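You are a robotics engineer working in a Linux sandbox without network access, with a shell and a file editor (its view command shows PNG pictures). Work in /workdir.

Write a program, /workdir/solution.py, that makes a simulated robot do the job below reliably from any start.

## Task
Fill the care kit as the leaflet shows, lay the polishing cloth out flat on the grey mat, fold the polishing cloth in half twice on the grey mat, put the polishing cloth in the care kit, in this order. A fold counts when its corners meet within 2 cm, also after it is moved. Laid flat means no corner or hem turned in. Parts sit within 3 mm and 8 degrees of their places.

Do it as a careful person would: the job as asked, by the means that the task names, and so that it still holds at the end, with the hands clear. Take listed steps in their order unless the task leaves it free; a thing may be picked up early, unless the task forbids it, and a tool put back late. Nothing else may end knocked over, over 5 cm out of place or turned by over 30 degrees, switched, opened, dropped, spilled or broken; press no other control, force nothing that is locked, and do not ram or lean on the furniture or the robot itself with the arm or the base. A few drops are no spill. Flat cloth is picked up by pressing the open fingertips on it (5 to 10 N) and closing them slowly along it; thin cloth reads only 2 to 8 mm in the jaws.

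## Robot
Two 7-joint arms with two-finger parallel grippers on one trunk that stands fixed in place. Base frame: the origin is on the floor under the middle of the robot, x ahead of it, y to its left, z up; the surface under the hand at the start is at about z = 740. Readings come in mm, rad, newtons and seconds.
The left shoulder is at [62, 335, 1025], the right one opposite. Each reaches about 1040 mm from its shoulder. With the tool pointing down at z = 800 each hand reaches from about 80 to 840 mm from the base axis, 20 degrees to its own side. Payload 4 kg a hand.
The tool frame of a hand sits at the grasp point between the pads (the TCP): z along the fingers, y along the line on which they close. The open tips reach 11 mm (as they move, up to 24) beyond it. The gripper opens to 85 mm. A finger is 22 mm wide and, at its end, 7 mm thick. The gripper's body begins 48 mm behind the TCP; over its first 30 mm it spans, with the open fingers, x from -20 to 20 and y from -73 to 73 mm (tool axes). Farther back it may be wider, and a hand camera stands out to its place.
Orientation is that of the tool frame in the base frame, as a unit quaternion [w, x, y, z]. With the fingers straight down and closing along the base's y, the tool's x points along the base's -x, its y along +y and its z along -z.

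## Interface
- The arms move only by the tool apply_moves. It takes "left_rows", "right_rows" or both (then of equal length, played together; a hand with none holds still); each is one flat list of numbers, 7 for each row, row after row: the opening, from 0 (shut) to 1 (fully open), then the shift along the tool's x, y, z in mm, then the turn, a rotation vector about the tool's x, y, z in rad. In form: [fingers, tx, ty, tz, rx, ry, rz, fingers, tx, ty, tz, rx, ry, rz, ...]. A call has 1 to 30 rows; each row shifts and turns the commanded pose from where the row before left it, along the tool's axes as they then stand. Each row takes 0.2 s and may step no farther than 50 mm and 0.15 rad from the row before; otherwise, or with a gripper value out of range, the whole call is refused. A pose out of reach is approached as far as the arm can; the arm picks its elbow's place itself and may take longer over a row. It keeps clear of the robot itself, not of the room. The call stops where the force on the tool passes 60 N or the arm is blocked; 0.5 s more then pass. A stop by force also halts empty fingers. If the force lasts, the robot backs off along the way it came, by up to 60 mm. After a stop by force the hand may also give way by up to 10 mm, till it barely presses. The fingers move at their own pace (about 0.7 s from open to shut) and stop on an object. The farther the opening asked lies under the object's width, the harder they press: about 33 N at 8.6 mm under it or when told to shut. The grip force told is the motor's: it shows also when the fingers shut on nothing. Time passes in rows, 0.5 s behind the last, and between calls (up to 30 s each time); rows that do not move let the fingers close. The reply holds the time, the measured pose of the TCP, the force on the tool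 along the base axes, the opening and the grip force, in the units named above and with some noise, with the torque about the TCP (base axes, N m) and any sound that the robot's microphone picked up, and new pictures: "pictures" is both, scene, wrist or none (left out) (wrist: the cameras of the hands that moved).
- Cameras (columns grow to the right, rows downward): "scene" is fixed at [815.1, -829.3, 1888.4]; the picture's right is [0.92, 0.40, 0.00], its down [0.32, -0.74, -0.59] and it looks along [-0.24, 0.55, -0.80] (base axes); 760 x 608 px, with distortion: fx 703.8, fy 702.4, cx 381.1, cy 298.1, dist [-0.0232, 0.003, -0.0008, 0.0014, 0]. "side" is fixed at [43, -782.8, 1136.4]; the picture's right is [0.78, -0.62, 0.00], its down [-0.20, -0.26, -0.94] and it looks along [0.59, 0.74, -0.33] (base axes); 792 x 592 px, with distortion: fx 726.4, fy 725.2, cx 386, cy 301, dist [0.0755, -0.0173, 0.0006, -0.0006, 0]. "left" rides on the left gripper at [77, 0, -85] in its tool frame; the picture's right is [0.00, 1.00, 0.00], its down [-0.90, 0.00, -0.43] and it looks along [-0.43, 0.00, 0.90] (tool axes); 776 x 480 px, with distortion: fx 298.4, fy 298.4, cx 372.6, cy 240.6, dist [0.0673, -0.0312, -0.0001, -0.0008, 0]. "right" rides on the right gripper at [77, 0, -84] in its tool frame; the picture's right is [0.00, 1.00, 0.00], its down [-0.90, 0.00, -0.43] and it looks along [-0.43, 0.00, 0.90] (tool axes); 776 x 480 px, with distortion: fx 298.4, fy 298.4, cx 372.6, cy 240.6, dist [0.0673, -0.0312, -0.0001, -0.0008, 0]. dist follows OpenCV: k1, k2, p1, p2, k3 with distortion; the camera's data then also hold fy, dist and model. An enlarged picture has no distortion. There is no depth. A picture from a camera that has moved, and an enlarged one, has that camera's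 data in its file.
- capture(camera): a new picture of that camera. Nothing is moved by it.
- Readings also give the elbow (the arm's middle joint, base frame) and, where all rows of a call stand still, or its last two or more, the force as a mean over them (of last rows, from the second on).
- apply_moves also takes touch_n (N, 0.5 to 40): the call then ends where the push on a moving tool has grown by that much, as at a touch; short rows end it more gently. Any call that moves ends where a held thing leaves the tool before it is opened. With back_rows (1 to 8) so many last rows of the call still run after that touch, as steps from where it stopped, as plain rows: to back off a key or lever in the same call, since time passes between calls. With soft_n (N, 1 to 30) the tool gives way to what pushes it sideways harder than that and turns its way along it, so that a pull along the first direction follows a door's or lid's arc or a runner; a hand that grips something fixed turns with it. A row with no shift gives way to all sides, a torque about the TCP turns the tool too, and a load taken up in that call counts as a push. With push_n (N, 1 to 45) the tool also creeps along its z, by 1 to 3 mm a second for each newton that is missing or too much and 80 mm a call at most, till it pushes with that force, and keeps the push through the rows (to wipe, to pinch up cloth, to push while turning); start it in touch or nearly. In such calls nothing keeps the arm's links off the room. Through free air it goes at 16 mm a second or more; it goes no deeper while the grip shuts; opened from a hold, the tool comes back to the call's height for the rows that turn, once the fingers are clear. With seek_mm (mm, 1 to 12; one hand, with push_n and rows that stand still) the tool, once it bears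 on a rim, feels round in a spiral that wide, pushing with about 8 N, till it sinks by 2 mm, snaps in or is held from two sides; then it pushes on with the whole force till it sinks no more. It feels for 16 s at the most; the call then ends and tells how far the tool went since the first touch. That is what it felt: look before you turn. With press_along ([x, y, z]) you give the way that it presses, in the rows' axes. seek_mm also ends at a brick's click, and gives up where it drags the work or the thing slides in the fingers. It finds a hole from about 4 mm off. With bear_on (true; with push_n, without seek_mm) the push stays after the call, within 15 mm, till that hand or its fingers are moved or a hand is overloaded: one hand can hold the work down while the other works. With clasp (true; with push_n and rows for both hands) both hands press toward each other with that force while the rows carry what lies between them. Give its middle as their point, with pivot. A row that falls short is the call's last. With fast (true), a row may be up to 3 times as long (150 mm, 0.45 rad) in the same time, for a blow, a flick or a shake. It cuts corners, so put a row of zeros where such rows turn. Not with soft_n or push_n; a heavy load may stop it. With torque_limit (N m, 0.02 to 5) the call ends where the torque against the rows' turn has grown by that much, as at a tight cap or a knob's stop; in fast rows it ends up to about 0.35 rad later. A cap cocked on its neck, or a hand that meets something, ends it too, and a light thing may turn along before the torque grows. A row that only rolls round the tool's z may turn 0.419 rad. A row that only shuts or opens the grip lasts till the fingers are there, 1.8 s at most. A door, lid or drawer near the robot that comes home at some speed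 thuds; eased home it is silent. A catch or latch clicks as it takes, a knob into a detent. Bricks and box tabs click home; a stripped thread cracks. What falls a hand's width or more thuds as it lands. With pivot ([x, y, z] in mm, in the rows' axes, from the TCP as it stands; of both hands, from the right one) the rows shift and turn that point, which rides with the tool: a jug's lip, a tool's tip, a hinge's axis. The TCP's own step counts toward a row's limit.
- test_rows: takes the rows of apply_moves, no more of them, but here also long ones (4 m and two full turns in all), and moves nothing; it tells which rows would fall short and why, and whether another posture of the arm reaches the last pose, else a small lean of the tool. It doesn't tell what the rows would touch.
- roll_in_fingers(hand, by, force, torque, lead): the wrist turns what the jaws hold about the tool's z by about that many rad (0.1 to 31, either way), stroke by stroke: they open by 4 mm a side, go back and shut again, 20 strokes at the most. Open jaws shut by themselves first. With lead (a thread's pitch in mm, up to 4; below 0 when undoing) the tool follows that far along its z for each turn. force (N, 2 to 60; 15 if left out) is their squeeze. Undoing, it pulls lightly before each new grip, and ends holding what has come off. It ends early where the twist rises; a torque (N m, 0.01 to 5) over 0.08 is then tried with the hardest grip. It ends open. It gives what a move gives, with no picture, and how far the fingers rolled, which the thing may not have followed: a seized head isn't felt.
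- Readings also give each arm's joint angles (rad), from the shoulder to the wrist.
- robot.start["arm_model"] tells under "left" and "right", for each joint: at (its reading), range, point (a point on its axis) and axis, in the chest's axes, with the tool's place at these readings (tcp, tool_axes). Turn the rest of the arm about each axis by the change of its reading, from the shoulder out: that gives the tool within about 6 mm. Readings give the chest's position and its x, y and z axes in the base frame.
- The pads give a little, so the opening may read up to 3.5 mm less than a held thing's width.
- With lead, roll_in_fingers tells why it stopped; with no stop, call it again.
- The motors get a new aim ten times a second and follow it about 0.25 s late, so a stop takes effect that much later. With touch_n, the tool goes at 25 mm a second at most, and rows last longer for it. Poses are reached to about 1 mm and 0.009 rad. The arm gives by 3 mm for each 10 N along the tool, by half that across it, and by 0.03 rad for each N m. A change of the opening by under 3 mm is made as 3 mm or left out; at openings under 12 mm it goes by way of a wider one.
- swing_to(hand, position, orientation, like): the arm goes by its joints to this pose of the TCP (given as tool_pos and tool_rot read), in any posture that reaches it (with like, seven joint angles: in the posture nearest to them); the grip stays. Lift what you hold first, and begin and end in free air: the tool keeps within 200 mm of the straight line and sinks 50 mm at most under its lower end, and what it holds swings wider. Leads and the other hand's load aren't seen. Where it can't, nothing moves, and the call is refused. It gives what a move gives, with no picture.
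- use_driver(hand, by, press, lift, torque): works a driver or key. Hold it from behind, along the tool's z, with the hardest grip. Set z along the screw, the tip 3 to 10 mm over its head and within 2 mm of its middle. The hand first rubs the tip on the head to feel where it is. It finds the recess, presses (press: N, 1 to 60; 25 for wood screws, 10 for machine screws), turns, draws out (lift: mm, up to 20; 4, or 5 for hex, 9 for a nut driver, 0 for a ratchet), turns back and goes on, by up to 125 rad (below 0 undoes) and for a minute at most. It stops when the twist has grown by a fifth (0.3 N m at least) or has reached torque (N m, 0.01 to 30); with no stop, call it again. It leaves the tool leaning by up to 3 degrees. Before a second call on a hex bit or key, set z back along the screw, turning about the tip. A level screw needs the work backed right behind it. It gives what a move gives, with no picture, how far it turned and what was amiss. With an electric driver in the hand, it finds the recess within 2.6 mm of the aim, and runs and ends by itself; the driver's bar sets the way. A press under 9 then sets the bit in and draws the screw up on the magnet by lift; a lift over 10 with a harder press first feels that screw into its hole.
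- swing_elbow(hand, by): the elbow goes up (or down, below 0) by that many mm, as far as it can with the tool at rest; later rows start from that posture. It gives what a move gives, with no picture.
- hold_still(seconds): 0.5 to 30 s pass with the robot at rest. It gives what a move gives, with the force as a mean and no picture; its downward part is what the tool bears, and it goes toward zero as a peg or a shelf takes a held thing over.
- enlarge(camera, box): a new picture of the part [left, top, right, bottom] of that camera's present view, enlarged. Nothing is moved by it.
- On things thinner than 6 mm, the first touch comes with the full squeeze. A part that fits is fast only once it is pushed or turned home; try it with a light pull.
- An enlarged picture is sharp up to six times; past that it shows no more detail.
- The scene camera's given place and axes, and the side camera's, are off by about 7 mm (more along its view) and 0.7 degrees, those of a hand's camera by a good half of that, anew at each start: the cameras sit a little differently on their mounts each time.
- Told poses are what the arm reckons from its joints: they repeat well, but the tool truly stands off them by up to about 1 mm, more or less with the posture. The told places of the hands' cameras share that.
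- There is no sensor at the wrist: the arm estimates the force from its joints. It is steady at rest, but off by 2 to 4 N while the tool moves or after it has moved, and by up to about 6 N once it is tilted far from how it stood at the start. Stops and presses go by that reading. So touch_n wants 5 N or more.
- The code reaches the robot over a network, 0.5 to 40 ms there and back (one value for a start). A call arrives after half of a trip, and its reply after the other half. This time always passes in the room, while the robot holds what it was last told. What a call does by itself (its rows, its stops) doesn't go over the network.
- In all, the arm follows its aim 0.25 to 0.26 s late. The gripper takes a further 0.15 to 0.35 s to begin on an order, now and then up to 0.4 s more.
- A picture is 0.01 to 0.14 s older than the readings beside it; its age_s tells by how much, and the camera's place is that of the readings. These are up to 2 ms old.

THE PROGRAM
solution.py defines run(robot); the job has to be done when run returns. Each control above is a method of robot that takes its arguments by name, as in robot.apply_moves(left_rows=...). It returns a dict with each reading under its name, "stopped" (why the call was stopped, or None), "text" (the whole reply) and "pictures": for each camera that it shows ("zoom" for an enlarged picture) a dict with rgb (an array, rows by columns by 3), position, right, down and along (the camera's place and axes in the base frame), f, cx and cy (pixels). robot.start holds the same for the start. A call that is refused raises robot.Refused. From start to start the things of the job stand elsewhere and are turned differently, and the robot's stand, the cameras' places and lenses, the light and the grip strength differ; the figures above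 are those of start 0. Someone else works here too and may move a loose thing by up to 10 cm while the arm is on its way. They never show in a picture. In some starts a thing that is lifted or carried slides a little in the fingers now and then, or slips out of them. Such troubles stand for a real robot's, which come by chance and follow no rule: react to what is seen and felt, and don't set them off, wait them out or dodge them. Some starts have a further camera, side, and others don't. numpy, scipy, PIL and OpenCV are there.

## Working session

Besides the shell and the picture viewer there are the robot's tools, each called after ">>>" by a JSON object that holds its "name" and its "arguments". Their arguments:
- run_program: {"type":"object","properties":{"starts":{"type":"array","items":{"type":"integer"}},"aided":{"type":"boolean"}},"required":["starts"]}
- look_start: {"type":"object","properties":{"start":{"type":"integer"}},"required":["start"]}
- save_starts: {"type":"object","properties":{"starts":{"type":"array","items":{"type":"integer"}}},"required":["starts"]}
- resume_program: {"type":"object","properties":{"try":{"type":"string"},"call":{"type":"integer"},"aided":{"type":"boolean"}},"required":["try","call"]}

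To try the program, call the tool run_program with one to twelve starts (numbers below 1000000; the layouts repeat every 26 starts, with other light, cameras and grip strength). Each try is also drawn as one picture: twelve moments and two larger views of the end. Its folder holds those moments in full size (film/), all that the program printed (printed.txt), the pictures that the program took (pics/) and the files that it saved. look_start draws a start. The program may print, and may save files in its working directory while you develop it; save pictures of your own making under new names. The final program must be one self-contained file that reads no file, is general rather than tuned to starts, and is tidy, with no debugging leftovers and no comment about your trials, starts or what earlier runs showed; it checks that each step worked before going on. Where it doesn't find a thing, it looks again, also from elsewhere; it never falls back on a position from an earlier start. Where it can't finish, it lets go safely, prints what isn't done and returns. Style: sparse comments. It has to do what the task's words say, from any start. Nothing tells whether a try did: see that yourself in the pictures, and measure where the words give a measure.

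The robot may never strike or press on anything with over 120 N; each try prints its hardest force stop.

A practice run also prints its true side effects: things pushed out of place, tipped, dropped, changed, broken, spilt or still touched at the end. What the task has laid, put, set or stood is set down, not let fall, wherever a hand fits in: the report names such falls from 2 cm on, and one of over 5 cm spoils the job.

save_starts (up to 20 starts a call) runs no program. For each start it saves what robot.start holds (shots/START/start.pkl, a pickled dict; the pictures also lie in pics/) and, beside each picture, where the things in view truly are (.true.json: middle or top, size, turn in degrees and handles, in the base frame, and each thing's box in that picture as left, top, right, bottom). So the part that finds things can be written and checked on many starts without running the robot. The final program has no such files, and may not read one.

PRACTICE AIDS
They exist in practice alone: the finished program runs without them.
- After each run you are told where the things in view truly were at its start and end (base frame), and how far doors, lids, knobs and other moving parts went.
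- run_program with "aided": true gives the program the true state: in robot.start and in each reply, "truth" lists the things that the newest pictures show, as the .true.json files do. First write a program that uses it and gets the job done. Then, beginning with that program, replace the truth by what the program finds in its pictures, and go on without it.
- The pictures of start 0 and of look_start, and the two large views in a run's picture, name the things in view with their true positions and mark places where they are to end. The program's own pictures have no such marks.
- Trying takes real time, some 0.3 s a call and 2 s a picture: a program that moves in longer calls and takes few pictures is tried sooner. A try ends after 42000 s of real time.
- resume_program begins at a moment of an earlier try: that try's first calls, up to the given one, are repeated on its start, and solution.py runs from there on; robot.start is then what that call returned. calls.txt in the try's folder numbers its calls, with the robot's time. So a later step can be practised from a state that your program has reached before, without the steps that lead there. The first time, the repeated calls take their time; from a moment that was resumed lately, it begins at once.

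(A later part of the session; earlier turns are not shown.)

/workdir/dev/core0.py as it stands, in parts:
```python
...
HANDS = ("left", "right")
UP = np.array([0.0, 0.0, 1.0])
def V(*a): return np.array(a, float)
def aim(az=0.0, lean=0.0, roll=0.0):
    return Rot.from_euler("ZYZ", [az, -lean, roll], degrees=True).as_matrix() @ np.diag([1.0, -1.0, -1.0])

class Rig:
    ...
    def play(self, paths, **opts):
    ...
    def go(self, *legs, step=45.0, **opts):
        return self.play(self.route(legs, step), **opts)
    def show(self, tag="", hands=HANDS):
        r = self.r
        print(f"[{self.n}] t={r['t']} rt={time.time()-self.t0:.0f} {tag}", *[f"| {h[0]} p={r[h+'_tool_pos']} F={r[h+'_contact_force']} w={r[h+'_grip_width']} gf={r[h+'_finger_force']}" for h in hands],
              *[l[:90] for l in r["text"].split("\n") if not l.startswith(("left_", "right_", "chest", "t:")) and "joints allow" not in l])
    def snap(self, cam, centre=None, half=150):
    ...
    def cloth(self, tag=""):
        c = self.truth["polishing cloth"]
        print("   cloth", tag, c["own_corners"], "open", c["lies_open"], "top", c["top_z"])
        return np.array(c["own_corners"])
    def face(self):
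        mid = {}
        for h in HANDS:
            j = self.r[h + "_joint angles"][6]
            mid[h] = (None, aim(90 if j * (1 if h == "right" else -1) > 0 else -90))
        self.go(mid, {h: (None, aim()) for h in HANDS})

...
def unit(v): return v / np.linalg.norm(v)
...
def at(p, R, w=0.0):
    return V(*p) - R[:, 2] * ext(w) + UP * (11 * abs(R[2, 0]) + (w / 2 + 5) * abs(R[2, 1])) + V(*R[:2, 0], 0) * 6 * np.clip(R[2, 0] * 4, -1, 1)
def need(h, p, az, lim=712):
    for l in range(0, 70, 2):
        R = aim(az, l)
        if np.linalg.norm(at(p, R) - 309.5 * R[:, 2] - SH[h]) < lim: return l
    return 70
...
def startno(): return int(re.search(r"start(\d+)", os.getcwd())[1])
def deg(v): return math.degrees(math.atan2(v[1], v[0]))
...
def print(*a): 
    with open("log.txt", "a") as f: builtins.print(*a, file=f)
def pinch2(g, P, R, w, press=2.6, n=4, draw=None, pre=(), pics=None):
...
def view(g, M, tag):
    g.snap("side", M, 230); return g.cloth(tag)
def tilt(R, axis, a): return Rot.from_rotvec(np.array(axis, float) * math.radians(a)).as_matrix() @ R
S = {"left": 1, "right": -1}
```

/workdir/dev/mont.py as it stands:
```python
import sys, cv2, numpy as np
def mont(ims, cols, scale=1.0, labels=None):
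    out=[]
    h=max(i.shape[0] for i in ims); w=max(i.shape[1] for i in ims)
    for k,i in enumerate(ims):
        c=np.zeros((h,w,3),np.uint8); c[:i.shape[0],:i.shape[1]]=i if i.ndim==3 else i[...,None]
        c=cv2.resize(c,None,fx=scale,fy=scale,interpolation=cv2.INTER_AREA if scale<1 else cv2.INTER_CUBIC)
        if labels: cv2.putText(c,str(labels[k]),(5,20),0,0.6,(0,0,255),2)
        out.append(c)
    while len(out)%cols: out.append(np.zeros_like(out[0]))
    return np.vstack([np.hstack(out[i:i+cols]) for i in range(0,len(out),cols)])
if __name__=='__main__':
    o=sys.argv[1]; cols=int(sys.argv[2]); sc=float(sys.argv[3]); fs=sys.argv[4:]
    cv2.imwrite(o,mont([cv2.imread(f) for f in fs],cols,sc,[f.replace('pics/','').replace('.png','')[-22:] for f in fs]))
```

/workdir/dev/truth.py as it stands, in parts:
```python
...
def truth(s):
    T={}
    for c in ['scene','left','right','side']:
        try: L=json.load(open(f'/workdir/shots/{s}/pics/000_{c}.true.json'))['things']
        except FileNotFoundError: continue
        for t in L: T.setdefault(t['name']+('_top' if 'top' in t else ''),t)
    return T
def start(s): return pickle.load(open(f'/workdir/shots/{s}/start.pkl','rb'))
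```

View /workdir/view/a.png

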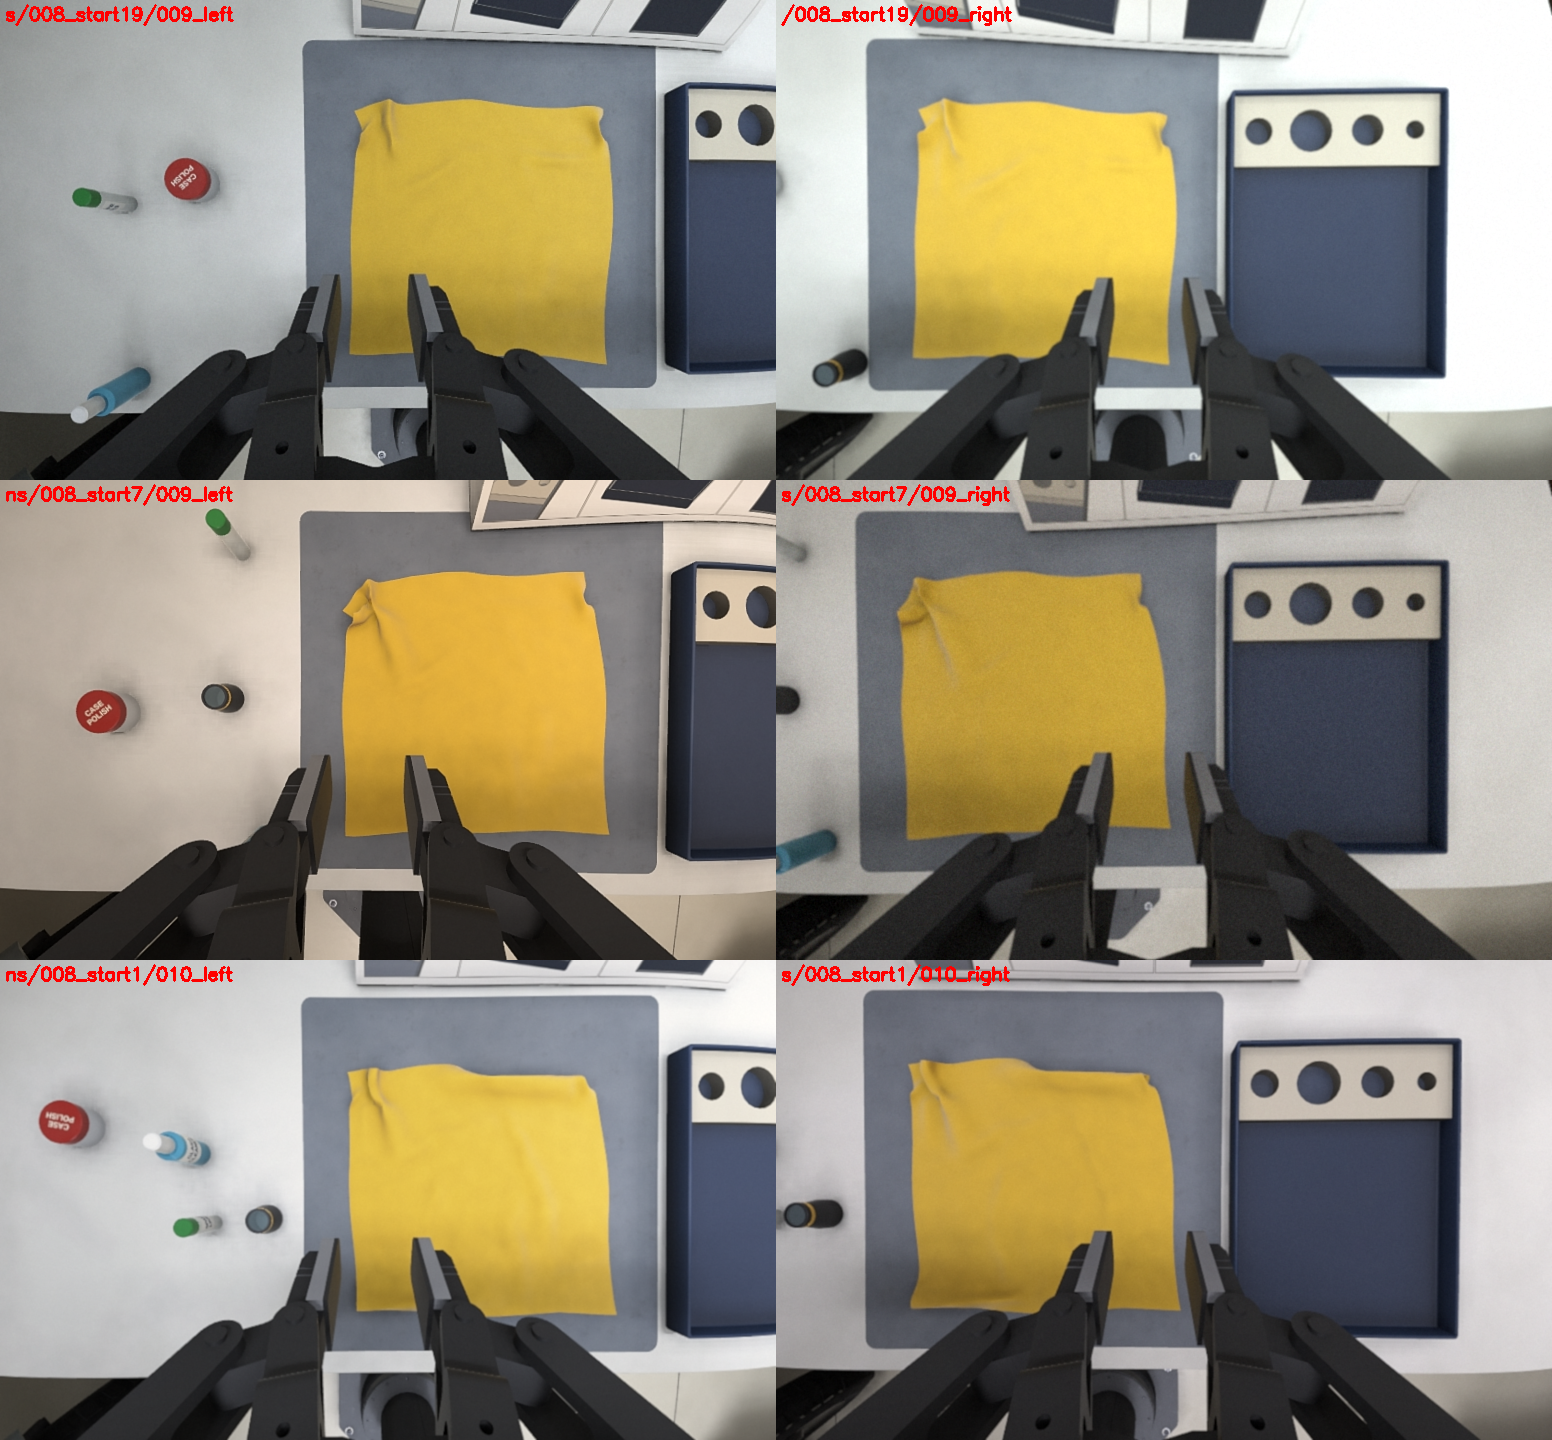

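```bash
cd /workdir; python3 dev/mont.py view/a.png 2 0.9 runs/008_start19/pics/003_left.png runs/008_start19/pics/003_right.png runs/008_start7/pics/003_left.png runs/008_start7/pics/003_right.png; ls runs/007_start0/pics runs/005_start0/pics runs/004_start0/pics runs/003_start0/pics| grep png | tr '\n' ' '; cat dev/truth.py; python3 - <<'E'
import sys; sys.path.insert(0,'dev')
from truth import *
import numpy as np,math
for s in range(26):
    t=truth(s); M=np.array(t['grey mat_top']['top']); C=np.array(t['polishing cloth']['own_corners']); L=t.get('care kit leaflet')
    d=C[2]-C[3]
    print(s,M,'c3',(C[3]-M)[:2],'c2',(C[2]-M)[:2],'dir32 %.0f'%math.degrees(math.atan2(d[1],d[0])),'dL %.0f dR %.0f'%(np.hypot(*(C[3][:2]-[62,335])),np.hypot(*(C[2][:2]-[62,-335]))), 'side' in start(s)['pictures'])
E
```

```text
000_left.png 000_right.png 000_scene.png 000_side.png 001_zoom.png 002_right.png 004_right.png 007_zoom.png 008_scene.png 000_left.png 000_right.png 000_scene.png 000_side.png 002_left.png 003_right.png 004_left.png 004_right.png 013_zoom.png 014_left.png 015_zoom.png 021_zoom.png 022_right.png 023_zoom.png 025_zoom.png 027_zoom.png 029_zoom.png 000_left.png 000_right.png 000_scene.png 000_side.png 003_left.png 003_right.png 004_left.png 004_right.png 008_left.png 013_right.png 014_zoom.png 016_zoom.png 018_zoom.png 000_left.png 000_right.png 000_scene.png 000_side.png 003_left.png 003_right.png 008_zoom.png 009_zoom.png 010_zoom.png 012_left.png 012_right.png import json,pickle,numpy as np
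def truth(s):
    T={}
    for c in ['scene','left','right','side']:
        try: L=json.load(open(f'/workdir/shots/{s}/pics/000_{c}.true.json'))['things']
        except FileNotFoundError: continue
        for t in L: T.setdefault(t['name']+('_top' if 'top' in t else ''),t)
    return T
def start(s): return pickle.load(open(f'/workdir/shots/{s}/start.pkl','rb'))
0 [615. -60. 740.] c3 [113. 144.] c2 [109. -97.] dir32 -91 dL 712 dR 686 True
1 [715. -10. 740.] c3 [138. 104.] c2 [  68. -124.] dir32 -107 dL 827 dR 748 True
2 [665. -10. 740.] c3 [ 45. 216.] c2 [120. -12.] dir32 -72 dL 661 dR 788 True
3 [715. -10. 740.] c3 [ 94. 179.] c2 [ 82. -63.] dir32 -93 dL 765 dR 780 True
4 [615.  40. 740.] c3 [121. 144.] c2 [ 68. -89.] dir32 -103 dL 691 dR 684 True
5 [615.  40. 740.] c3 [ 84. 158.] c2 [ 94. -83.] dir32 -88 dL 652 dR 710 True
6 [615. -10. 740.] c3 [ 78. 208.] c2 [166. -14.] dir32 -68 dL 646 dR 783 True
7 [565. -60. 740.] c3 [ 95. 148.] c2 [ 70. -91.] dir32 -96 dL 647 dR 602 True
8 [665.  40. 740.] c3 [ 69. 158.] c2 [ 69. -82.] dir32 -90 dL 686 dR 733 True
9 [615. -60. 740.] c3 [142. 144.] c2 [ 50. -81.] dir32 -112 dL 739 dR 633 True
10 [615. -60. 740.] c3 [137. 128.] c2 [  98. -108.] dir32 -99 dL 740 dR 672 True
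11 [665.  40. 740.] c3 [ 85. 184.] c2 [161. -47.] dir32 -72 dL 697 dR 831 True
12 [665. -10. 740.] c3 [ 55. 200.] c2 [127. -31.] dir32 -73 dL 674 dR 787 True
13 [615. -60. 740.] c3 [ 78. 172.] c2 [154. -49.] dir32 -71 dL 669 dR 742 True
14 [565.  90. 740.] c3 [108. 182.] c2 [132. -63.] dir32 -84 dL 614 dR 731 True
15 [565. -10. 740.] c3 [ 93. 186.] c2 [ 94. -57.] dir32 -90 dL 617 dR 654 True
16 [565. -10. 740.] c3 [111. 129.] c2 [  88. -111.] dir32 -95 dL 651 dR 629 True
17 [615. -10. 740.] c3 [130. 193.] c2 [132. -47.] dir32 -90 dL 700 dR 739 True
18 [615.  40. 740.] c3 [136. 148.] c2 [ 83. -88.] dir32 -103 dL 705 dR 698 True
19 [665.  90. 740.] c3 [117. 225.] c2 [123. -16.] dir32 -89 dL 720 dR 833 True
20 [665. -10. 740.] c3 [161. 237.] c2 [133.  -3.] dir32 -97 dL 772 dR 803 True
21 [615. -10. 740.] c3 [101. 187.] c2 [ 56. -48.] dir32 -101 dL 673 dR 669 True
22 [665. -10. 740.] c3 [ 89. 174.] c2 [ 56. -64.] dir32 -98 dL 713 dR 709 True
23 [615. -60. 740.] c3 [151. 175.] c2 [151. -66.] dir32 -90 dL 738 dR 734 True
24 [615. -60. 740.] c3 [ 53. 150.] c2 [100. -83.] dir32 -79 dL 654 dR 681 True
25 [665.  40. 740.] c3 [152. 173.] c2 [120. -66.] dir32 -98 dL 765 dR 786 True
```

View /workdir/view/a.png

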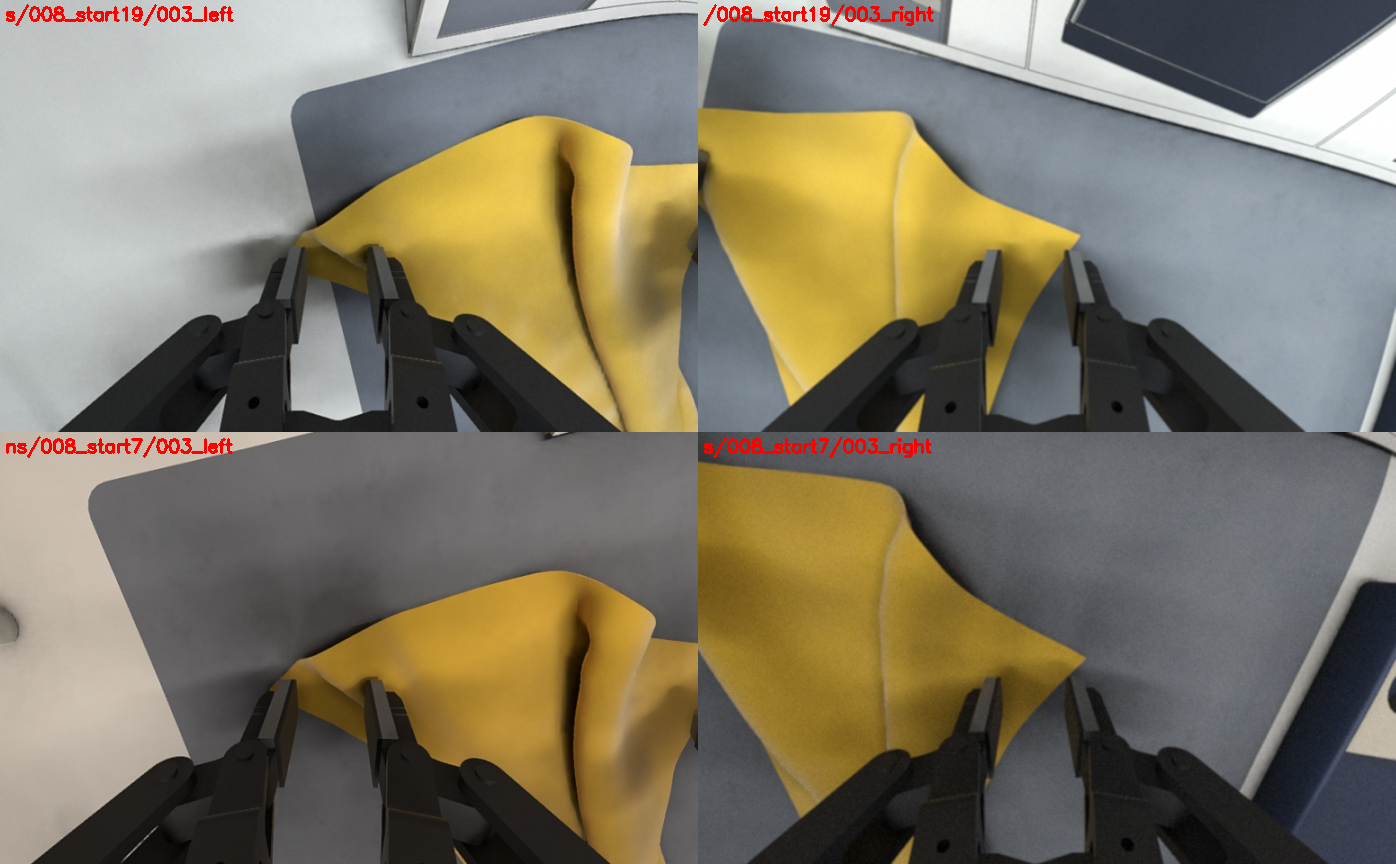

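```bash
cd /workdir; cat > dev/x4.py <<'E'
def dirv(a): return V(math.cos(math.radians(a)),math.sin(math.radians(a)),0)
def held(g,H=HANDS):
    if min(g.r[h+'_grip_width'] for h in H)<0.2: print('MISSED'); raise SystemExit
def over(M): return {h:(M+V(-60,S[h]*120,240),aim(0,25)) for h in HANDS}
def unpinch(g,P,R,w,press=2.4,n=4,then=(),shift=None,**kw):
    path={}
    for h in P:
        d=shift[h] if shift else V(0,0,0)
        path[h]=[(at(P[h]+UP*z,R[h]),R[h],0) for z in (3,-press,-press)]
        path[h]+=[(at(P[h]-UP*press+d*x/w,R[h],x),R[h],x/85) for x in [*np.linspace(0,w,n+1)[1:],w,w]]
        path[h]+=[(at(P[h]+d+UP*z,R[h],w),R[h],w/85) for z in (3,12,30)]
    g.play(path); g.show('unpinched',list(P))
    if then: g.go(*then,**kw)
def pull(g): return (g.r['right_contact_force'][1]-g.r['left_contact_force'][1])/2
def pass1(g,M,var):
    C=g.cloth(); a=deg(C[2]-C[3]); P={};R={};AZ={};E={}
    # direction of the far edge, from each corner inward
    E['left']=a+30; E['right']=deg(C[0]-C[2])-19-45
    if var=='edge':
        w=26; P['left']=C[3]+dirv(E['left'])*34+dirv(E['left']-90)*10; P['right']=C[2]+dirv(E['right'])*24+dirv(E['right']+90)*10
        AZ={'left':E['left']+90,'right':E['right']-90}; fin={'left':0,'right':0}; half=106; back=10
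    elif var=='edge2':
        w=26; P['left']=C[3]+dirv(E['left'])*24+dirv(E['left']-90)*11; P['right']=C[2]+dirv(E['right'])*22+dirv(E['right']+90)*10
        AZ={'left':E['left']+90,'right':E['right']-90}; fin={'left':0,'right':0}; half=110; back=10
    else:
        w=30; P['left']=C[3]+dirv(a-4)*30; P['right']=C[2]+dirv(E['right']+45)*30
        AZ={'left':a+90-8,'right':E['right']-90+20}; fin={'left':-38,'right':20}; half=116; back=21
    for h in HANDS: P[h][2]=741; R[h]=aim(AZ[h],max(10,need(h,P[h],AZ[h])))
    print('az',AZ)
    pinch2(g,P,R,w,pre=[{h:(at(P[h]+UP*120,R[h]),R[h],w/85) for h in HANDS}],pics='wrist'); held(g)
    R={h:aim(fin[h],20) for h in HANDS}
    def both(x,z,half): return {h:(at(M+V(x,S[h]*half,z),R[h]),R[h]) for h in HANDS}
    g.go({h:(g.cmd[h][0]+V(-10,0,40),) for h in HANDS},both(-60,220,half-10),both(-130,335,half-6),{**both(-130,335,half-6),'n':3},step=45); g.show('up')
    f0=pull(g); half-=6
    for i in range(9):
        half+=2.5; g.go(both(-130,335,half),{**both(-130,335,half),'n':2}); print('  half',half,'pull %.1f'%(pull(g)-f0),g.r['left_grip_width'],g.r['right_grip_width'])
        if pull(g)-f0>4: break
    g.snap('side',M+V(-120,0,190),260); g.cloth('hang')
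    x=150-back-25
    g.go(both(-130,295,half),both(-30,150,half),both(50,60,half),both(x-12,16,half),{**both(x,6,half),'step':10},step=35); g.show('laid')
    unpinch(g,{h:M+V(x,S[h]*half,1) for h in HANDS},R,w+6,shift={h:V(0,S[h]*(w+6)/2,0) for h in HANDS},then=[over(M)],pictures='wrist')
    return view(g,M,'pass1')
def stroke(g,M,C):
    c=C.mean(0); c[2]=741
    for h,o,i in (('left','right',3),('right','left',2)):
        d=dirv(45*S[h]); tipp=C[i].copy(); tipp[2]=741
        A=tipp-d*290; Ra=aim(-30*S[o],15); Rs=aim(-45*S[h],max(10,need(h,tipp+d*20,-45*S[h])))
        p0=tipp-d*110
        g.go({o:(at(A+UP*30,Ra),Ra,0),h:(at(p0+UP*30,Rs),Rs,0)},{o:(at(A-UP*3,Ra),),h:(at(p0-UP*1.0,Rs),),'step':10},{h:(at(p0-UP*1.0,Rs),),'n':2}); g.show('stroke0')
        g.go({h:(at(tipp+d*25-UP*1.0,Rs),),'step':14}); g.show('stroke1')
        g.go({k:(g.cmd[k][0]+UP*50,) for k in HANDS},step=25)
    g.go(over(M),pictures='wrist'); return view(g,M,'stroke')
def fold1(g,M,C,w=26):
    far,near=(C[2]+C[3])/2,(C[0]+C[1])/2; d=unit((far-near)*V(1,1,0)); az=deg(d)
    P={'left':near+d*286,'right':near+d*13}
    for h in HANDS: P[h][2]=741
    l=max(5,need('left',P['left']+V(0,-90,150),az)); R={'left':aim(az,l),'right':aim(az,l)}; print('lean',l)
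    pinch2(g,P,R,w,pre=[{'right':(at(P['right']+V(0,-100,120),R['right']),R['right']),'left':(at(P['left']+V(0,100,150),R['left']),R['left'])},{h:(at(P[h]+UP*80,R[h]),R[h],w/85) for h in HANDS}]); held(g)
    half=np.linalg.norm(P['left']-P['right'])/2
    def both(y,z,t):
        Q={h:tilt(aim(0,l),(1,0,0),-t) for h in HANDS}
        return {h:(at(M+V(-15+S[h]*half,y,z),Q[h]),Q[h]) for h in HANDS}
    g.go({h:(g.cmd[h][0]+V(0,0,140),) for h in HANDS},both(-70,150,0),step=35); g.show('up')
    g.go(both(-65,130,0),both(-5,80,15),both(45,30,35),both(70,8,45),{**both(78,3,45),'step':10},step=25); g.show('laid')
    B={h:g.cmd[h][0] for h in HANDS}
    g.go({**{h:(B[h]+UP*3,None,12/85) for h in HANDS},'n':3},{**{h:(B[h]+V(0,30,22),) for h in HANDS},'step':12},{'left':(B['left']+V(0,80,140),),'right':(B['right']+V(0,-60,140),)},over(M),pictures='wrist')
    return view(g,M,'fold1')
def trial(g,M,C,kind,s):
    h='right'; d=unit((C[2]-C[1])*V(1,1,0)); n=V(-d[1],d[0],0); az=deg(d)
    ed=[(C[1]+C[2])/2,(C[0]+C[3])/2]; top=max(ed,key=lambda p:p@n); low=min(ed,key=lambda p:p@n)
    E=top+d*s; E[2]=742; mode,w,press=kind; draw=V(0,0,0)
    if mode=='along': P=E+n*11; R=aim(az+90,10)
    if mode=='half': P=E+n*2; R=aim(az+90,10)
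    if mode=='doze':
        P=E+n*(w/2-4-(top-low)@n); R=tilt(aim(az,0),d,-math.degrees(2/w)); draw=n*w/2
    if mode=='drag':
        P=E+n*(w/2-4-(top-low)@n); R=tilt(aim(az,0),d,-math.degrees(2/w)); draw=-n*w/2*0
    if mode=='across': P=E+n*(w/2+10); R=aim(az,0)
    print('TRIAL',kind,s)
    pinch2(g,{h:P},{h:R},w,press=press,draw={h:draw},pre=[{h:(at(P+UP*60,R),R,w/85)}])
    g.go({h:(g.cmd[h][0]+UP*45,)},step=15); g.show('lift',[h])
    g.snap('scene',P+UP*20,110); g.go({h:(g.cmd[h][0],)},pictures='wrist')
    g.go({h:(g.cmd[h][0]-UP*38,)},step=15)
    unpinch(g,{h:P+draw},{h:R},w,shift={h:-draw})
    g.go({h:(g.cmd[h][0]+UP*60,)})
KINDS=[[('along',30,5),('doze',40,3),('along',60,3)],
       [('doze',30,3),('half',30,3),('along',30,9)],
       [('half',50,4),('across',40,4),('drag',50,3)],
       [('along',80,4),('doze',60,4),('half',30,7)],
       [('drag',30,4),('along',44,7),('doze',24,5)],
       [('along',30,1.5),('doze',40,7),('across',70,6)]]
def run(robot):
    g=Rig(robot); g.cams=robot.start['pictures']; M=V(*g.truth['grey mat_top']['top']); k=(startno()//26)%6
    g.face()
    C=pass1(g,M,['edge','edge2','diag'][k%3])
    C=stroke(g,M,C)
    C=fold1(g,M,C)
    g.go({'left':(M+V(-60,330,260),)})
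    for kind,s in zip(KINDS[k],(0,-85,85)):
        trial(g,M,C,kind,s)
    g.go(over(M),pictures='wrist'); view(g,M,'end')
E
cat dev/core0.py dev/x4.py > solution.py; python3 -c "import ast;ast.parse(open('solution.py').read())"
```

```text
(no output)
```

>>> {"name": "run_program", "arguments": {"starts": [7,33,59,85,111,137], "aided": true}}

```text
start 7: the program ran to its end; ended at 62 s after 25 calls; force stops 0; side effects: ck cloth is still touched; picture: runs/009_start7/film.png
truly, at the start (base frame, mm): link tube middle [718.0, 203.0, 769.0], turned 174.0 degrees; cleaner bottle middle [400.0, 178.0, 776.0], turned 180.0 degrees; polish tin middle [541.0, 337.0, 754.0], turned -51.0 degrees; black loupe middle [557.0, 218.0, 757.0], turned 67.0 degrees; polishing cloth middle [546.0, -59.0, 748.0], its own corners [[426.0, -30.0, 741.0], [374.0, -103.0, 742.0], [635.0, -151.0, 741.0], [660.0, 88.0, 742.0]], 44% lying open; grey mat top [565.0, -60.0, 740.0], turned -90.0 degrees; care kit top [507.0, -382.0, 745.0], turned -90.0 degrees; care kit middle [545.0, -382.0, 753.0], turned -90.0 degrees
truly, at the end (base frame, mm): link tube middle [718.0, 203.0, 769.0], turned 174.0 degrees; cleaner bottle middle [400.0, 178.0, 776.0], turned 180.0 degrees; polish tin middle [541.0, 337.0, 754.0], turned -51.0 degrees; black loupe middle [557.0, 218.0, 757.0], turned 67.0 degrees; polishing cloth middle [593.0, -44.0, 745.0], its own corners [[439.0, 90.0, 741.0], [483.0, -183.0, 741.0], [714.0, -181.0, 747.0], [726.0, 81.0, 742.0]], 77% lying open; grey mat top [565.0, -60.0, 740.0], turned -90.0 degrees; care kit top [507.0, -382.0, 745.0], turned -90.0 degrees; care kit leaflet middle [859.0, -256.0, 873.0], turned -90.0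 degrees; care kit middle [545.0, -382.0, 753.0], turned -90.0 degrees

start 33: the program ran to its end; ended at 64 s after 27 calls; force stops 0; side effects: ck cloth is still touched; picture: runs/009_start33/film.png
truly, at the start (base frame, mm): link tube middle [719.0, 203.0, 769.0], turned 174.0 degrees; cleaner bottle middle [400.0, 178.0, 776.0], turned 180.0 degrees; polish tin middle [541.0, 337.0, 754.0], turned -51.0 degrees; black loupe middle [557.0, 218.0, 757.0], turned 67.0 degrees; polishing cloth middle [546.0, -59.0, 748.0], its own corners [[426.0, -30.0, 741.0], [374.0, -103.0, 742.0], [635.0, -151.0, 741.0], [660.0, 88.0, 742.0]], 44% lying open; grey mat top [565.0, -60.0, 740.0], turned -90.0 degrees; care kit top [507.0, -382.0, 745.0], turned -90.0 degrees; care kit middle [545.0, -382.0, 753.0], turned -90.0 degrees; care kit leaflet middle [848.0, -254.0, 873.0], turned -87.0 degrees
truly, at the end (base frame, mm): link tube middle [719.0, 203.0, 769.0], turned 174.0 degrees; cleaner bottle middle [400.0, 178.0, 776.0], turned 180.0 degrees; polish tin middle [541.0, 337.0, 754.0], turned -51.0 degrees; black loupe middle [557.0, 218.0, 757.0], turned 67.0 degrees; polishing cloth middle [610.0, -24.0, 750.0], its own corners [[452.0, 63.0, 741.0], [542.0, -171.0, 741.0], [698.0, -99.0, 744.0], [710.0, 122.0, 743.0]], 54% lying open; grey mat top [565.0, -60.0, 740.0], turned -90.0 degrees; care kit top [507.0, -382.0, 745.0], turned -90.0 degrees; care kit leaflet middle [848.0, -254.0, 873.0], turned -87.0 degrees; care kit middle [545.0, -382.0, 753.0], turned -90.0 degrees

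start 59: the program ran to its end; ended at 56 s after 25 calls; force stops 0; side effects: none; picture: runs/009_start59/film.png
truly, at the start (base frame, mm): link tube middle [719.0, 203.0, 769.0], turned 174.0 degrees; cleaner bottle middle [400.0, 178.0, 776.0], turned 180.0 degrees; polish tin middle [541.0, 337.0, 754.0], turned -51.0 degrees; black loupe middle [557.0, 218.0, 757.0], turned 67.0 degrees; polishing cloth middle [546.0, -59.0, 748.0], its own corners [[426.0, -30.0, 741.0], [374.0, -103.0, 742.0], [635.0, -151.0, 741.0], [660.0, 88.0, 742.0]], 44% lying open; grey mat top [565.0, -60.0, 740.0], turned -90.0 degrees; care kit top [507.0, -382.0, 745.0], turned -90.0 degrees; care kit middle [545.0, -382.0, 753.0], turned -90.0 degrees; care kit leaflet middle [848.0, -254.0, 873.0], turned -87.0 degrees
truly, at the end (base frame, mm): link tube middle [719.0, 203.0, 769.0], turned 174.0 degrees; cleaner bottle middle [400.0, 178.0, 776.0], turned 180.0 degrees; polish tin middle [541.0, 337.0, 754.0], turned -51.0 degrees; black loupe middle [557.0, 218.0, 757.0], turned 67.0 degrees; polishing cloth middle [643.0, -59.0, 747.0], its own corners [[486.0, 12.0, 741.0], [610.0, -256.0, 741.0], [715.0, -146.0, 741.0], [688.0, 127.0, 743.0]], 67% lying open; grey mat top [565.0, -60.0, 740.0], turned -90.0 degrees; care kit top [507.0, -382.0, 745.0], turned -90.0 degrees; care kit middle [545.0, -382.0, 753.0], turned -90.0 degrees; care kit leaflet middle [848.0, -254.0, 873.0], turned -87.0 degrees

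start 85: the program ran to its end; ended at 115 s after 54 calls; force stops 0; side effects: none; picture: runs/009_start85/film.png
truly, at the start (base frame, mm): link tube middle [719.0, 203.0, 769.0], turned 174.0 degrees; cleaner bottle middle [400.0, 178.0, 776.0], turned 180.0 degrees; polish tin middle [541.0, 337.0, 754.0], turned -51.0 degrees; black loupe middle [557.0, 218.0, 757.0], turned 67.0 degrees; polishing cloth middle [546.0, -59.0, 748.0], its own corners [[426.0, -30.0, 741.0], [374.0, -103.0, 742.0], [635.0, -151.0, 741.0], [660.0, 88.0, 742.0]], 44% lying open; grey mat top [565.0, -60.0, 740.0], turned -90.0 degrees; care kit top [507.0, -382.0, 745.0], turned -90.0 degrees; care kit middle [545.0, -382.0, 753.0], turned -90.0 degrees; care kit leaflet middle [848.0, -254.0, 873.0], turned -87.0 degrees
truly, at the end (base frame, mm): link tube middle [719.0, 203.0, 769.0], turned 174.0 degrees; cleaner bottle middle [400.0, 178.0, 776.0], turned 180.0 degrees; polish tin middle [541.0, 337.0, 754.0], turned -51.0 degrees; black loupe middle [557.0, 218.0, 757.0], turned 67.0 degrees; polishing cloth middle [547.0, -67.0, 744.0], its own corners [[424.0, -145.0, 741.0], [434.0, -108.0, 742.0], [667.0, -147.0, 741.0], [643.0, -151.0, 741.0]], 45% lying open; grey mat top [565.0, -60.0, 740.0], turned -90.0 degrees; care kit top [507.0, -382.0, 745.0], turned -90.0 degrees; care kit middle [545.0, -382.0, 753.0], turned -90.0 degrees; care kit leaflet middle [852.0, -256.0, 873.0], turned -88.0 degrees

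start 111: the program ran to its end; ended at 55 s after 27 calls; force stops 0; side effects: ck cloth is still touched; picture: runs/009_start111/film.png
truly, at the start (base frame, mm): link tube middle [719.0, 203.0, 769.0], turned 174.0 degrees; cleaner bottle middle [400.0, 178.0, 776.0], turned 180.0 degrees; polish tin middle [541.0, 337.0, 754.0], turned -51.0 degrees; black loupe middle [557.0, 218.0, 757.0], turned 67.0 degrees; polishing cloth middle [546.0, -59.0, 748.0], its own corners [[426.0, -30.0, 741.0], [374.0, -103.0, 742.0], [635.0, -151.0, 741.0], [660.0, 88.0, 742.0]], 44% lying open; grey mat top [565.0, -60.0, 740.0], turned -90.0 degrees; care kit top [507.0, -382.0, 745.0], turned -90.0 degrees; care kit middle [545.0, -382.0, 753.0], turned -90.0 degrees; care kit leaflet middle [848.0, -254.0, 873.0], turned -87.0 degrees
truly, at the end (base frame, mm): link tube middle [719.0, 203.0, 769.0], turned 174.0 degrees; cleaner bottle middle [400.0, 178.0, 776.0], turned 180.0 degrees; polish tin middle [541.0, 337.0, 754.0], turned -51.0 degrees; black loupe middle [557.0, 218.0, 757.0], turned 67.0 degrees; polishing cloth middle [556.0, -28.0, 748.0], its own corners [[511.0, 73.0, 741.0], [473.0, -156.0, 741.0], [694.0, -91.0, 746.0], [531.0, 138.0, 744.0]], 47% lying open; grey mat top [565.0, -60.0, 740.0], turned -90.0 degrees; care kit top [507.0, -382.0, 745.0], turned -90.0 degrees; care kit middle [545.0, -382.0, 753.0], turned -90.0 degrees; care kit leaflet middle [848.0, -254.0, 873.0], turned -87.0 degrees

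start 137: the program ran to its end; ended at 13 s after 3 calls; force stops 0; side effects: ck cloth is still touched; picture: runs/009_start137/film.png
truly, at the start (base frame, mm): link tube middle [719.0, 203.0, 769.0], turned 174.0 degrees; cleaner bottle middle [400.0, 178.0, 776.0], turned 180.0 degrees; polish tin middle [541.0, 337.0, 754.0], turned -51.0 degrees; black loupe middle [557.0, 218.0, 757.0], turned 67.0 degrees; polishing cloth middle [546.0, -59.0, 748.0], its own corners [[426.0, -30.0, 741.0], [374.0, -103.0, 742.0], [635.0, -151.0, 741.0], [660.0, 88.0, 742.0]], 44% lying open; grey mat top [565.0, -60.0, 740.0], turned -90.0 degrees; care kit top [507.0, -382.0, 745.0], turned -90.0 degrees; care kit middle [545.0, -382.0, 753.0], turned -90.0 degrees; care kit leaflet middle [848.0, -254.0, 873.0], turned -87.0 degrees
truly, at the end (base frame, mm): link tube middle [719.0, 203.0, 769.0], turned 174.0 degrees; cleaner bottle middle [400.0, 178.0, 776.0], turned 180.0 degrees; polish tin middle [541.0, 337.0, 754.0], turned -51.0 degrees; black loupe middle [557.0, 218.0, 757.0], turned 67.0 degrees; polishing cloth middle [550.0, -56.0, 747.0], its own corners [[427.0, -31.0, 741.0], [381.0, -97.0, 742.0], [629.0, -151.0, 744.0], [659.0, 71.0, 742.0]], 45% lying open; grey mat top [565.0, -60.0, 740.0], turned -90.0 degrees; care kit top [507.0, -382.0, 745.0], turned -90.0 degrees; care kit middle [545.0, -382.0, 753.0], turned -90.0 degrees; care kit leaflet middle [848.0, -254.0, 873.0], turned -87.0 degrees
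```

```bash
cd /workdir; for s in 7 33 59 85; do echo == $s; cut -c1-200 runs/009_start$s/log.txt | sed 's/ p=\[[^]]*\]//g' | head -${N:-32}; done; python3 dev/mont.py view/a.png 5 0.42 $(for s in 7 33 59 85 111; do ls runs/009_start$s/pics/*zoom.png | head -3; ls runs/009_start$s/pics/*left.png | sed -n '3,4p'; done)
```

```text
== 7
   cloth  [[426.0, -30.0, 741.0], [374.0, -103.0, 742.0], [635.0, -151.0, 741.0], [660.0, 88.0, 742.0]] open 0.44 top 772.0
az {'left': 24.028434102203562, 'right': -4.068582821862435}
[3] t=21.1 rt=247 pinch | l F=[1.1, -0.5, 4.9] w=2.0 gf=35.3 | r F=[-0.4, 0.6, 3.8] w=1.6 gf=37.6
[4] t=24.2 rt=305 up | l F=[-0.2, -0.9, -1.5] w=2.0 gf=34.6 | r F=[-1.0, -0.3, 0.3] w=1.6 gf=38.1
  half 102.5 pull -0.5 2.0 1.6
  half 105.0 pull 0.2 2.0 1.6
  half 107.5 pull -0.2 2.0 1.6
  half 110.0 pull 0.9 2.0 1.6
  half 112.5 pull 2.5 2.0 1.6
  half 115.0 pull 4.5 2.0 1.6
   cloth hang [[407.0, 89.0, 829.0], [425.0, -196.0, 829.0], [443.0, -182.0, 1072.0], [442.0, 73.0, 1068.0]] open 0.14 top 1094.0
[12] t=34.7 rt=522 laid | l F=[-0.2, -4.0, -0.3] w=2.0 gf=34.9 | r F=[-0.5, 3.4, 0.1] w=1.6 gf=38.8
[13] t=37.6 rt=550 unpinched | l F=[1.0, -1.7, -0.9] w=31.6 gf=0.2 | r F=[-0.3, -1.6, 0.1] w=32.4 gf=0.0
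   cloth pass1 [[438.0, 90.0, 741.0], [441.0, -200.0, 741.0], [693.0, -188.0, 747.0], [686.0, 100.0, 742.0]] open 0.82 top 768.0
[16] t=43.1 rt=586 stroke0 | l F=[1.4, -0.2, 1.8] w=0.0 gf=33.7 | r F=[-1.5, -1.4, 7.6] w=0.0 gf=30.8
[17] t=45.6 rt=633 stroke1 | l F=[-3.3, -1.3, 3.8] w=0.0 gf=33.9 | r F=[-0.9, -0.9, 7.1] w=0.0 gf=31.1
[19] t=49.5 rt=660 stroke0 | l F=[0.2, 0.3, 3.7] w=0.0 gf=34.2 | r F=[0.2, 0.1, 2.4] w=0.0 gf=31.5
[20] t=52.0 rt=697 stroke1 | l F=[0.9, -0.8, 3.2] w=0.0 gf=33.6 | r F=[-2.3, 0.1, 3.1] w=0.0 gf=30.7
   cloth stroke [[440.0, 89.0, 741.0], [495.0, -195.0, 741.0], [712.0, -180.0, 747.0], [726.0, 81.0, 742.0]] open 0.77 top 770.0
lean 36
[25] t=62.1 rt=761 pinch | l F=[-1.7, 0.0, 4.3] w=0.0 gf=33.2 | r F=[-0.9, -0.7, 7.5] w=1.6 gf=41.5
MISSED
== 33
   cloth  [[426.0, -30.0, 741.0], [374.0, -103.0, 742.0], [635.0, -151.0, 741.0], [660.0, 88.0, 742.0]] open 0.44 top 772.0
az {'left': 24.028434102203562, 'right': -4.068582821862435}
[3] t=16.2 rt=160 pinch | l F=[-1.6, -0.4, 3.7] w=2.0 gf=36.6 | r F=[1.0, -0.6, 5.0] w=1.5 gf=36.5
[4] t=19.3 rt=227 up | l F=[-0.4, 1.2, 0.3] w=2.0 gf=36.7 | r F=[0.7, -1.2, 1.4] w=1.5 gf=37.0
  half 106.5 pull 0.2 2.0 1.5
  half 109.0 pull 0.3 2.0 1.5
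  half 111.5 pull 0.8 2.0 1.5
  half 114.0 pull 0.8 2.0 1.5
  half 116.5 pull 0.3 2.0 1.5
  half 119.0 pull 1.3 2.0 1.5
  half 121.5 pull 3.5 2.0 1.5
  half 124.0 pull 5.5 2.0 1.5
   cloth hang [[394.0, 73.0, 823.0], [404.0, -211.0, 830.0], [443.0, -191.0, 1064.0], [443.0, 80.0, 1078.0]] open 0.13 top 1088.0
[14] t=32.2 rt=490 laid | l F=[-1.6, -3.3, -0.5] w=2.0 gf=35.9 | r F=[1.3, 2.9, 2.4] w=1.5 gf=36.7
[15] t=35.2 rt=536 unpinched | l F=[-0.7, -0.8, -2.1] w=31.9 gf=0.1 | r F=[1.2, -0.1, 0.6] w=32.3 gf=0.1
   cloth pass1 [[426.0, 79.0, 741.0], [432.0, -210.0, 741.0], [692.0, -193.0, 742.0], [693.0, 91.0, 741.0]] open 0.87 top 764.0
[18] t=40.1 rt=574 stroke0 | l F=[-0.8, 1.0, 2.2] w=0.0 gf=28.3 | r F=[0.0, -1.2, 7.9] w=0.0 gf=29.8
  resync left [-13.8 -19.3   1.2] None
[19] t=42.6 rt=623 stroke1 | l F=[-20.2, -17.3, 6.9] w=0.0 gf=28.4 | r F=[15.7, 14.8, 1.4] w=0.0 gf=29.6
  resync right [11.2 11.7  5.1] None
  resync left [16.9 13.5  3.1] None
  resync right [-10.4 -13.6   0.5] None
[21] t=46.3 rt=678 stroke0 | l F=[-4.7, 2.2, 20.2] w=0.0 gf=28.4 | r F=[1.0, -2.7, 15.8] w=0.0 gf=29.7
  resync right [-5.4  7.3 -0.3] None
[22] t=48.9 rt=716 stroke1 | l F=[-2.0, 0.6, 19.0] w=0.0 gf=28.2 | r F=[-9.1, 5.9, 15.4] w=0.0 gf=29.5
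  resync left [ -0.5   0.3 -12.1] None
  resync right [ 3.5 -7.7 -9.8] None
   cloth stroke [[452.0, 63.0, 741.0], [561.0, -181.0, 741.0], [698.0, -99.0, 744.0], [710.0, 122.0, 743.0]] open 0.55 top 780.0
lean 38
[27] t=64.0 rt=868 pinch | l F=[-1.2, 0.3, 2.3] w=0.0 gf=15.4 | r F=[0.3, -2.4, 7.7] w=2.0 gf=36.5
MISSED
== 59
   cloth  [[426.0, -30.0, 741.0], [374.0, -103.0, 742.0], [635.0, -151.0, 741.0], [660.0, 88.0, 742.0]] open 0.44 top 772.0
az {'left': -13.971565897796438, 'right': 15.931417178137565}
[3] t=17.8 rt=195 pinch | l F=[0.0, -0.3, 4.2] w=2.0 gf=43.7 | r F=[0.3, 0.7, 2.3] w=1.7 gf=36.2
[4] t=20.9 rt=277 up | l F=[0.1, -0.1, -0.9] w=2.0 gf=43.8 | r F=[2.1, 0.6, -0.6] w=1.7 gf=35.4
  half 112.5 pull 0.3 2.0 1.7
  half 115.0 pull 0.5 2.0 1.7
  half 117.5 pull 0.8 2.0 1.7
  half 120.0 pull 0.7 2.0 1.7
  half 122.5 pull 1.9 2.0 1.7
  half 125.0 pull 3.4 2.0 1.7
  half 127.5 pull 4.5 2.0 1.7
   cloth hang [[411.0, 78.0, 825.0], [423.0, -210.0, 827.0], [439.0, -188.0, 1048.0], [446.0, 73.0, 1067.0]] open 0.13 top 1096.0
[13] t=32.6 rt=557 laid | l F=[0.2, -3.2, 0.0] w=2.0 gf=43.3 | r F=[-0.4, 3.9, 0.3] w=1.7 gf=35.8
[14] t=35.5 rt=614 unpinched | l F=[0.5, -0.8, -0.3] w=36.5 gf=0.1 | r F=[0.3, -0.4, 0.0] w=36.5 gf=0.0
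   cloth pass1 [[438.0, 81.0, 741.0], [443.0, -212.0, 741.0], [658.0, -188.0, 741.0], [680.0, 90.0, 743.0]] open 0.84 top 766.0
[17] t=40.6 rt=640 stroke0 | l F=[0.2, 0.8, 1.6] w=0.0 gf=36.0 | r F=[-2.3, 0.8, 2.6] w=0.0 gf=33.9
  resync left [ -9.4 -13.7   0.9] None
[18] t=43.1 rt=677 stroke1 | l F=[-14.9, -12.1, 5.6] w=0.0 gf=35.4 | r F=[10.7, 10.7, -2.2] w=0.0 gf=34.1
  resync right [8.2 8.  3.8] None
  resync left [11.3  9.7  2.2] None
  resync right [-8.  -7.4  0.5] None
[20] t=47.0 rt=728 stroke0 | l F=[-4.3, 4.4, 17.7] w=0.0 gf=34.7 | r F=[-0.8, -1.2, 10.8] w=0.0 gf=34.0
[21] t=49.5 rt=759 stroke1 | l F=[-4.3, 4.3, 17.6] w=0.0 gf=35.2 | r F=[-3.4, 3.7, 10.5] w=0.0 gf=34.6
  resync left [ 0.5  0.4 -8.6] None
   cloth stroke [[486.0, 12.0, 741.0], [610.0, -256.0, 741.0], [715.0, -146.0, 741.0], [688.0, 127.0, 743.0]] open 0.67 top 773.0
lean 70
  resync left [ 0.2 15.2 73.9] None
  resync right [ 0.2 -9.8 65.2] None
[25] t=55.8 rt=790 REACH | l F=[-0.5, 3.2, 0.0] w=26.4 gf=0.0 | r F=[-0.9, -1.7, -0.5] w=26.4 gf=0.0 left hand out of reach, approached as far as the ar
t: 55.8
left_tool_pos: [762.4, 50.2, 847.4]
left_tool_rot: [-0.179, 0.78, 0.256, 0.543]
== 85
   cloth  [[426.0, -30.0, 741.0], [374.0, -103.0, 742.0], [635.0, -151.0, 741.0], [660.0, 88.0, 742.0]] open 0.44 top 772.0
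az {'left': 24.028434102203562, 'right': -4.068582821862435}
[3] t=16.6 rt=195 pinch | l F=[2.8, 1.9, 4.9] w=2.0 gf=19.9 | r F=[-1.6, -1.3, 3.0] w=2.0 gf=7.1
[4] t=19.8 rt=265 up | l F=[0.9, 1.1, -1.0] w=2.0 gf=19.0 | r F=[-0.1, -0.5, -0.4] w=2.0 gf=6.8
  half 102.5 pull -0.0 2.0 2.0
  half 105.0 pull 1.1 2.0 2.0
  half 107.5 pull 3.1 2.0 2.0
  half 110.0 pull 4.9 2.0 2.3
   cloth hang [[389.0, 89.0, 831.0], [426.0, -182.0, 808.0], [452.0, -172.0, 1072.0], [440.0, 71.0, 1072.0]] open 0.14 top 1093.0
[10] t=28.1 rt=428 laid | l F=[-0.7, -4.0, -0.1] w=2.0 gf=19.9 | r F=[-1.1, 2.8, -0.6] w=2.3 gf=8.0
[11] t=31.0 rt=513 unpinched | l F=[-0.9, 0.0, -0.8] w=32.0 gf=0.0 | r F=[1.1, 0.6, -0.3] w=32.3 gf=0.0
   cloth pass1 [[441.0, 97.0, 741.0], [410.0, -183.0, 741.0], [700.0, -194.0, 741.0], [688.0, 95.0, 741.0]] open 0.86 top 771.0
[14] t=36.0 rt=541 stroke0 | l F=[0.5, -1.2, 1.3] w=0.0 gf=18.7 | r F=[0.0, 0.3, 3.8] w=0.0 gf=19.0
[15] t=38.5 rt=590 stroke1 | l F=[1.1, 0.3, -1.6] w=0.0 gf=18.4 | r F=[0.9, 0.3, 3.4] w=0.0 gf=18.5
[17] t=42.4 rt=619 stroke0 | l F=[1.1, 1.4, 4.7] w=0.0 gf=18.7 | r F=[2.0, 0.1, 0.4] w=0.0 gf=18.2
[18] t=45.1 rt=656 stroke1 | l F=[1.1, 1.5, 4.9] w=0.0 gf=18.8 | r F=[-0.2, 0.3, -1.1] w=0.0 gf=18.5
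   cloth stroke [[462.0, 107.0, 741.0], [442.0, -189.0, 741.0], [730.0, -210.0, 741.0], [738.0, 69.0, 742.0]] open 0.91 top 753.0
lean 32
[23] t=56.2 rt=738 pinch | l F=[0.8, 0.5, 1.7] w=1.7 gf=22.6 | r F=[0.4, -0.5, 1.9] w=2.0 gf=22.4
[24] t=58.9 rt=773 up | l F=[-0.4, 2.2, 0.2] w=1.7 gf=22.5 | r F=[1.2, -0.2, -1.4] w=1.7 gf=22.6
[25] t=61.9 rt=827 laid | l F=[0.3, -0.7, -0.6] w=1.7 gf=23.2 | r F=[-0.4, -0.1, -2.1] w=1.7 gf=22.9
   cloth fold1 [[387.0, -119.0, 741.0], [394.0, -122.0, 741.0], [694.0, -114.0, 741.0], [681.0, -123.0, 741.0]] open 0.5 top 757.0
TRIAL ('along', 80, 4) 0
[30] t=76.2 rt=919 pinch | r F=[-0.1, 0.8, 4.8] w=2.6 gf=18.1
[31] t=77.4 rt=936 lift | r F=[0.3, -0.8, -0.2] w=2.6 gf=18.1
[35] t=82.7 rt=1014 unpinched | r F=[1.4, -0.8, -0.3] w=79.9 gf=0.0
TRIAL ('doze', 60, 4) -85
[38] t=89.5 rt=1052 pinch | r F=[-0.3, 1.3, 7.6] w=7.3 gf=14.8
[39] t=90.7 rt=1066 lift | r F=[0.8, -0.8, -0.9] w=7.3 gf=14.9
[43] t=95.6 rt=1108 unpinched | r F=[1.2, -0.5, -1.0] w=60.1 gf=0.1
TRIAL ('half', 30, 7) 85
[46] t=103.5 rt=1139 pinch | r F=[-1.5, -0.4, 9.3] w=5.3 gf=22.3
```

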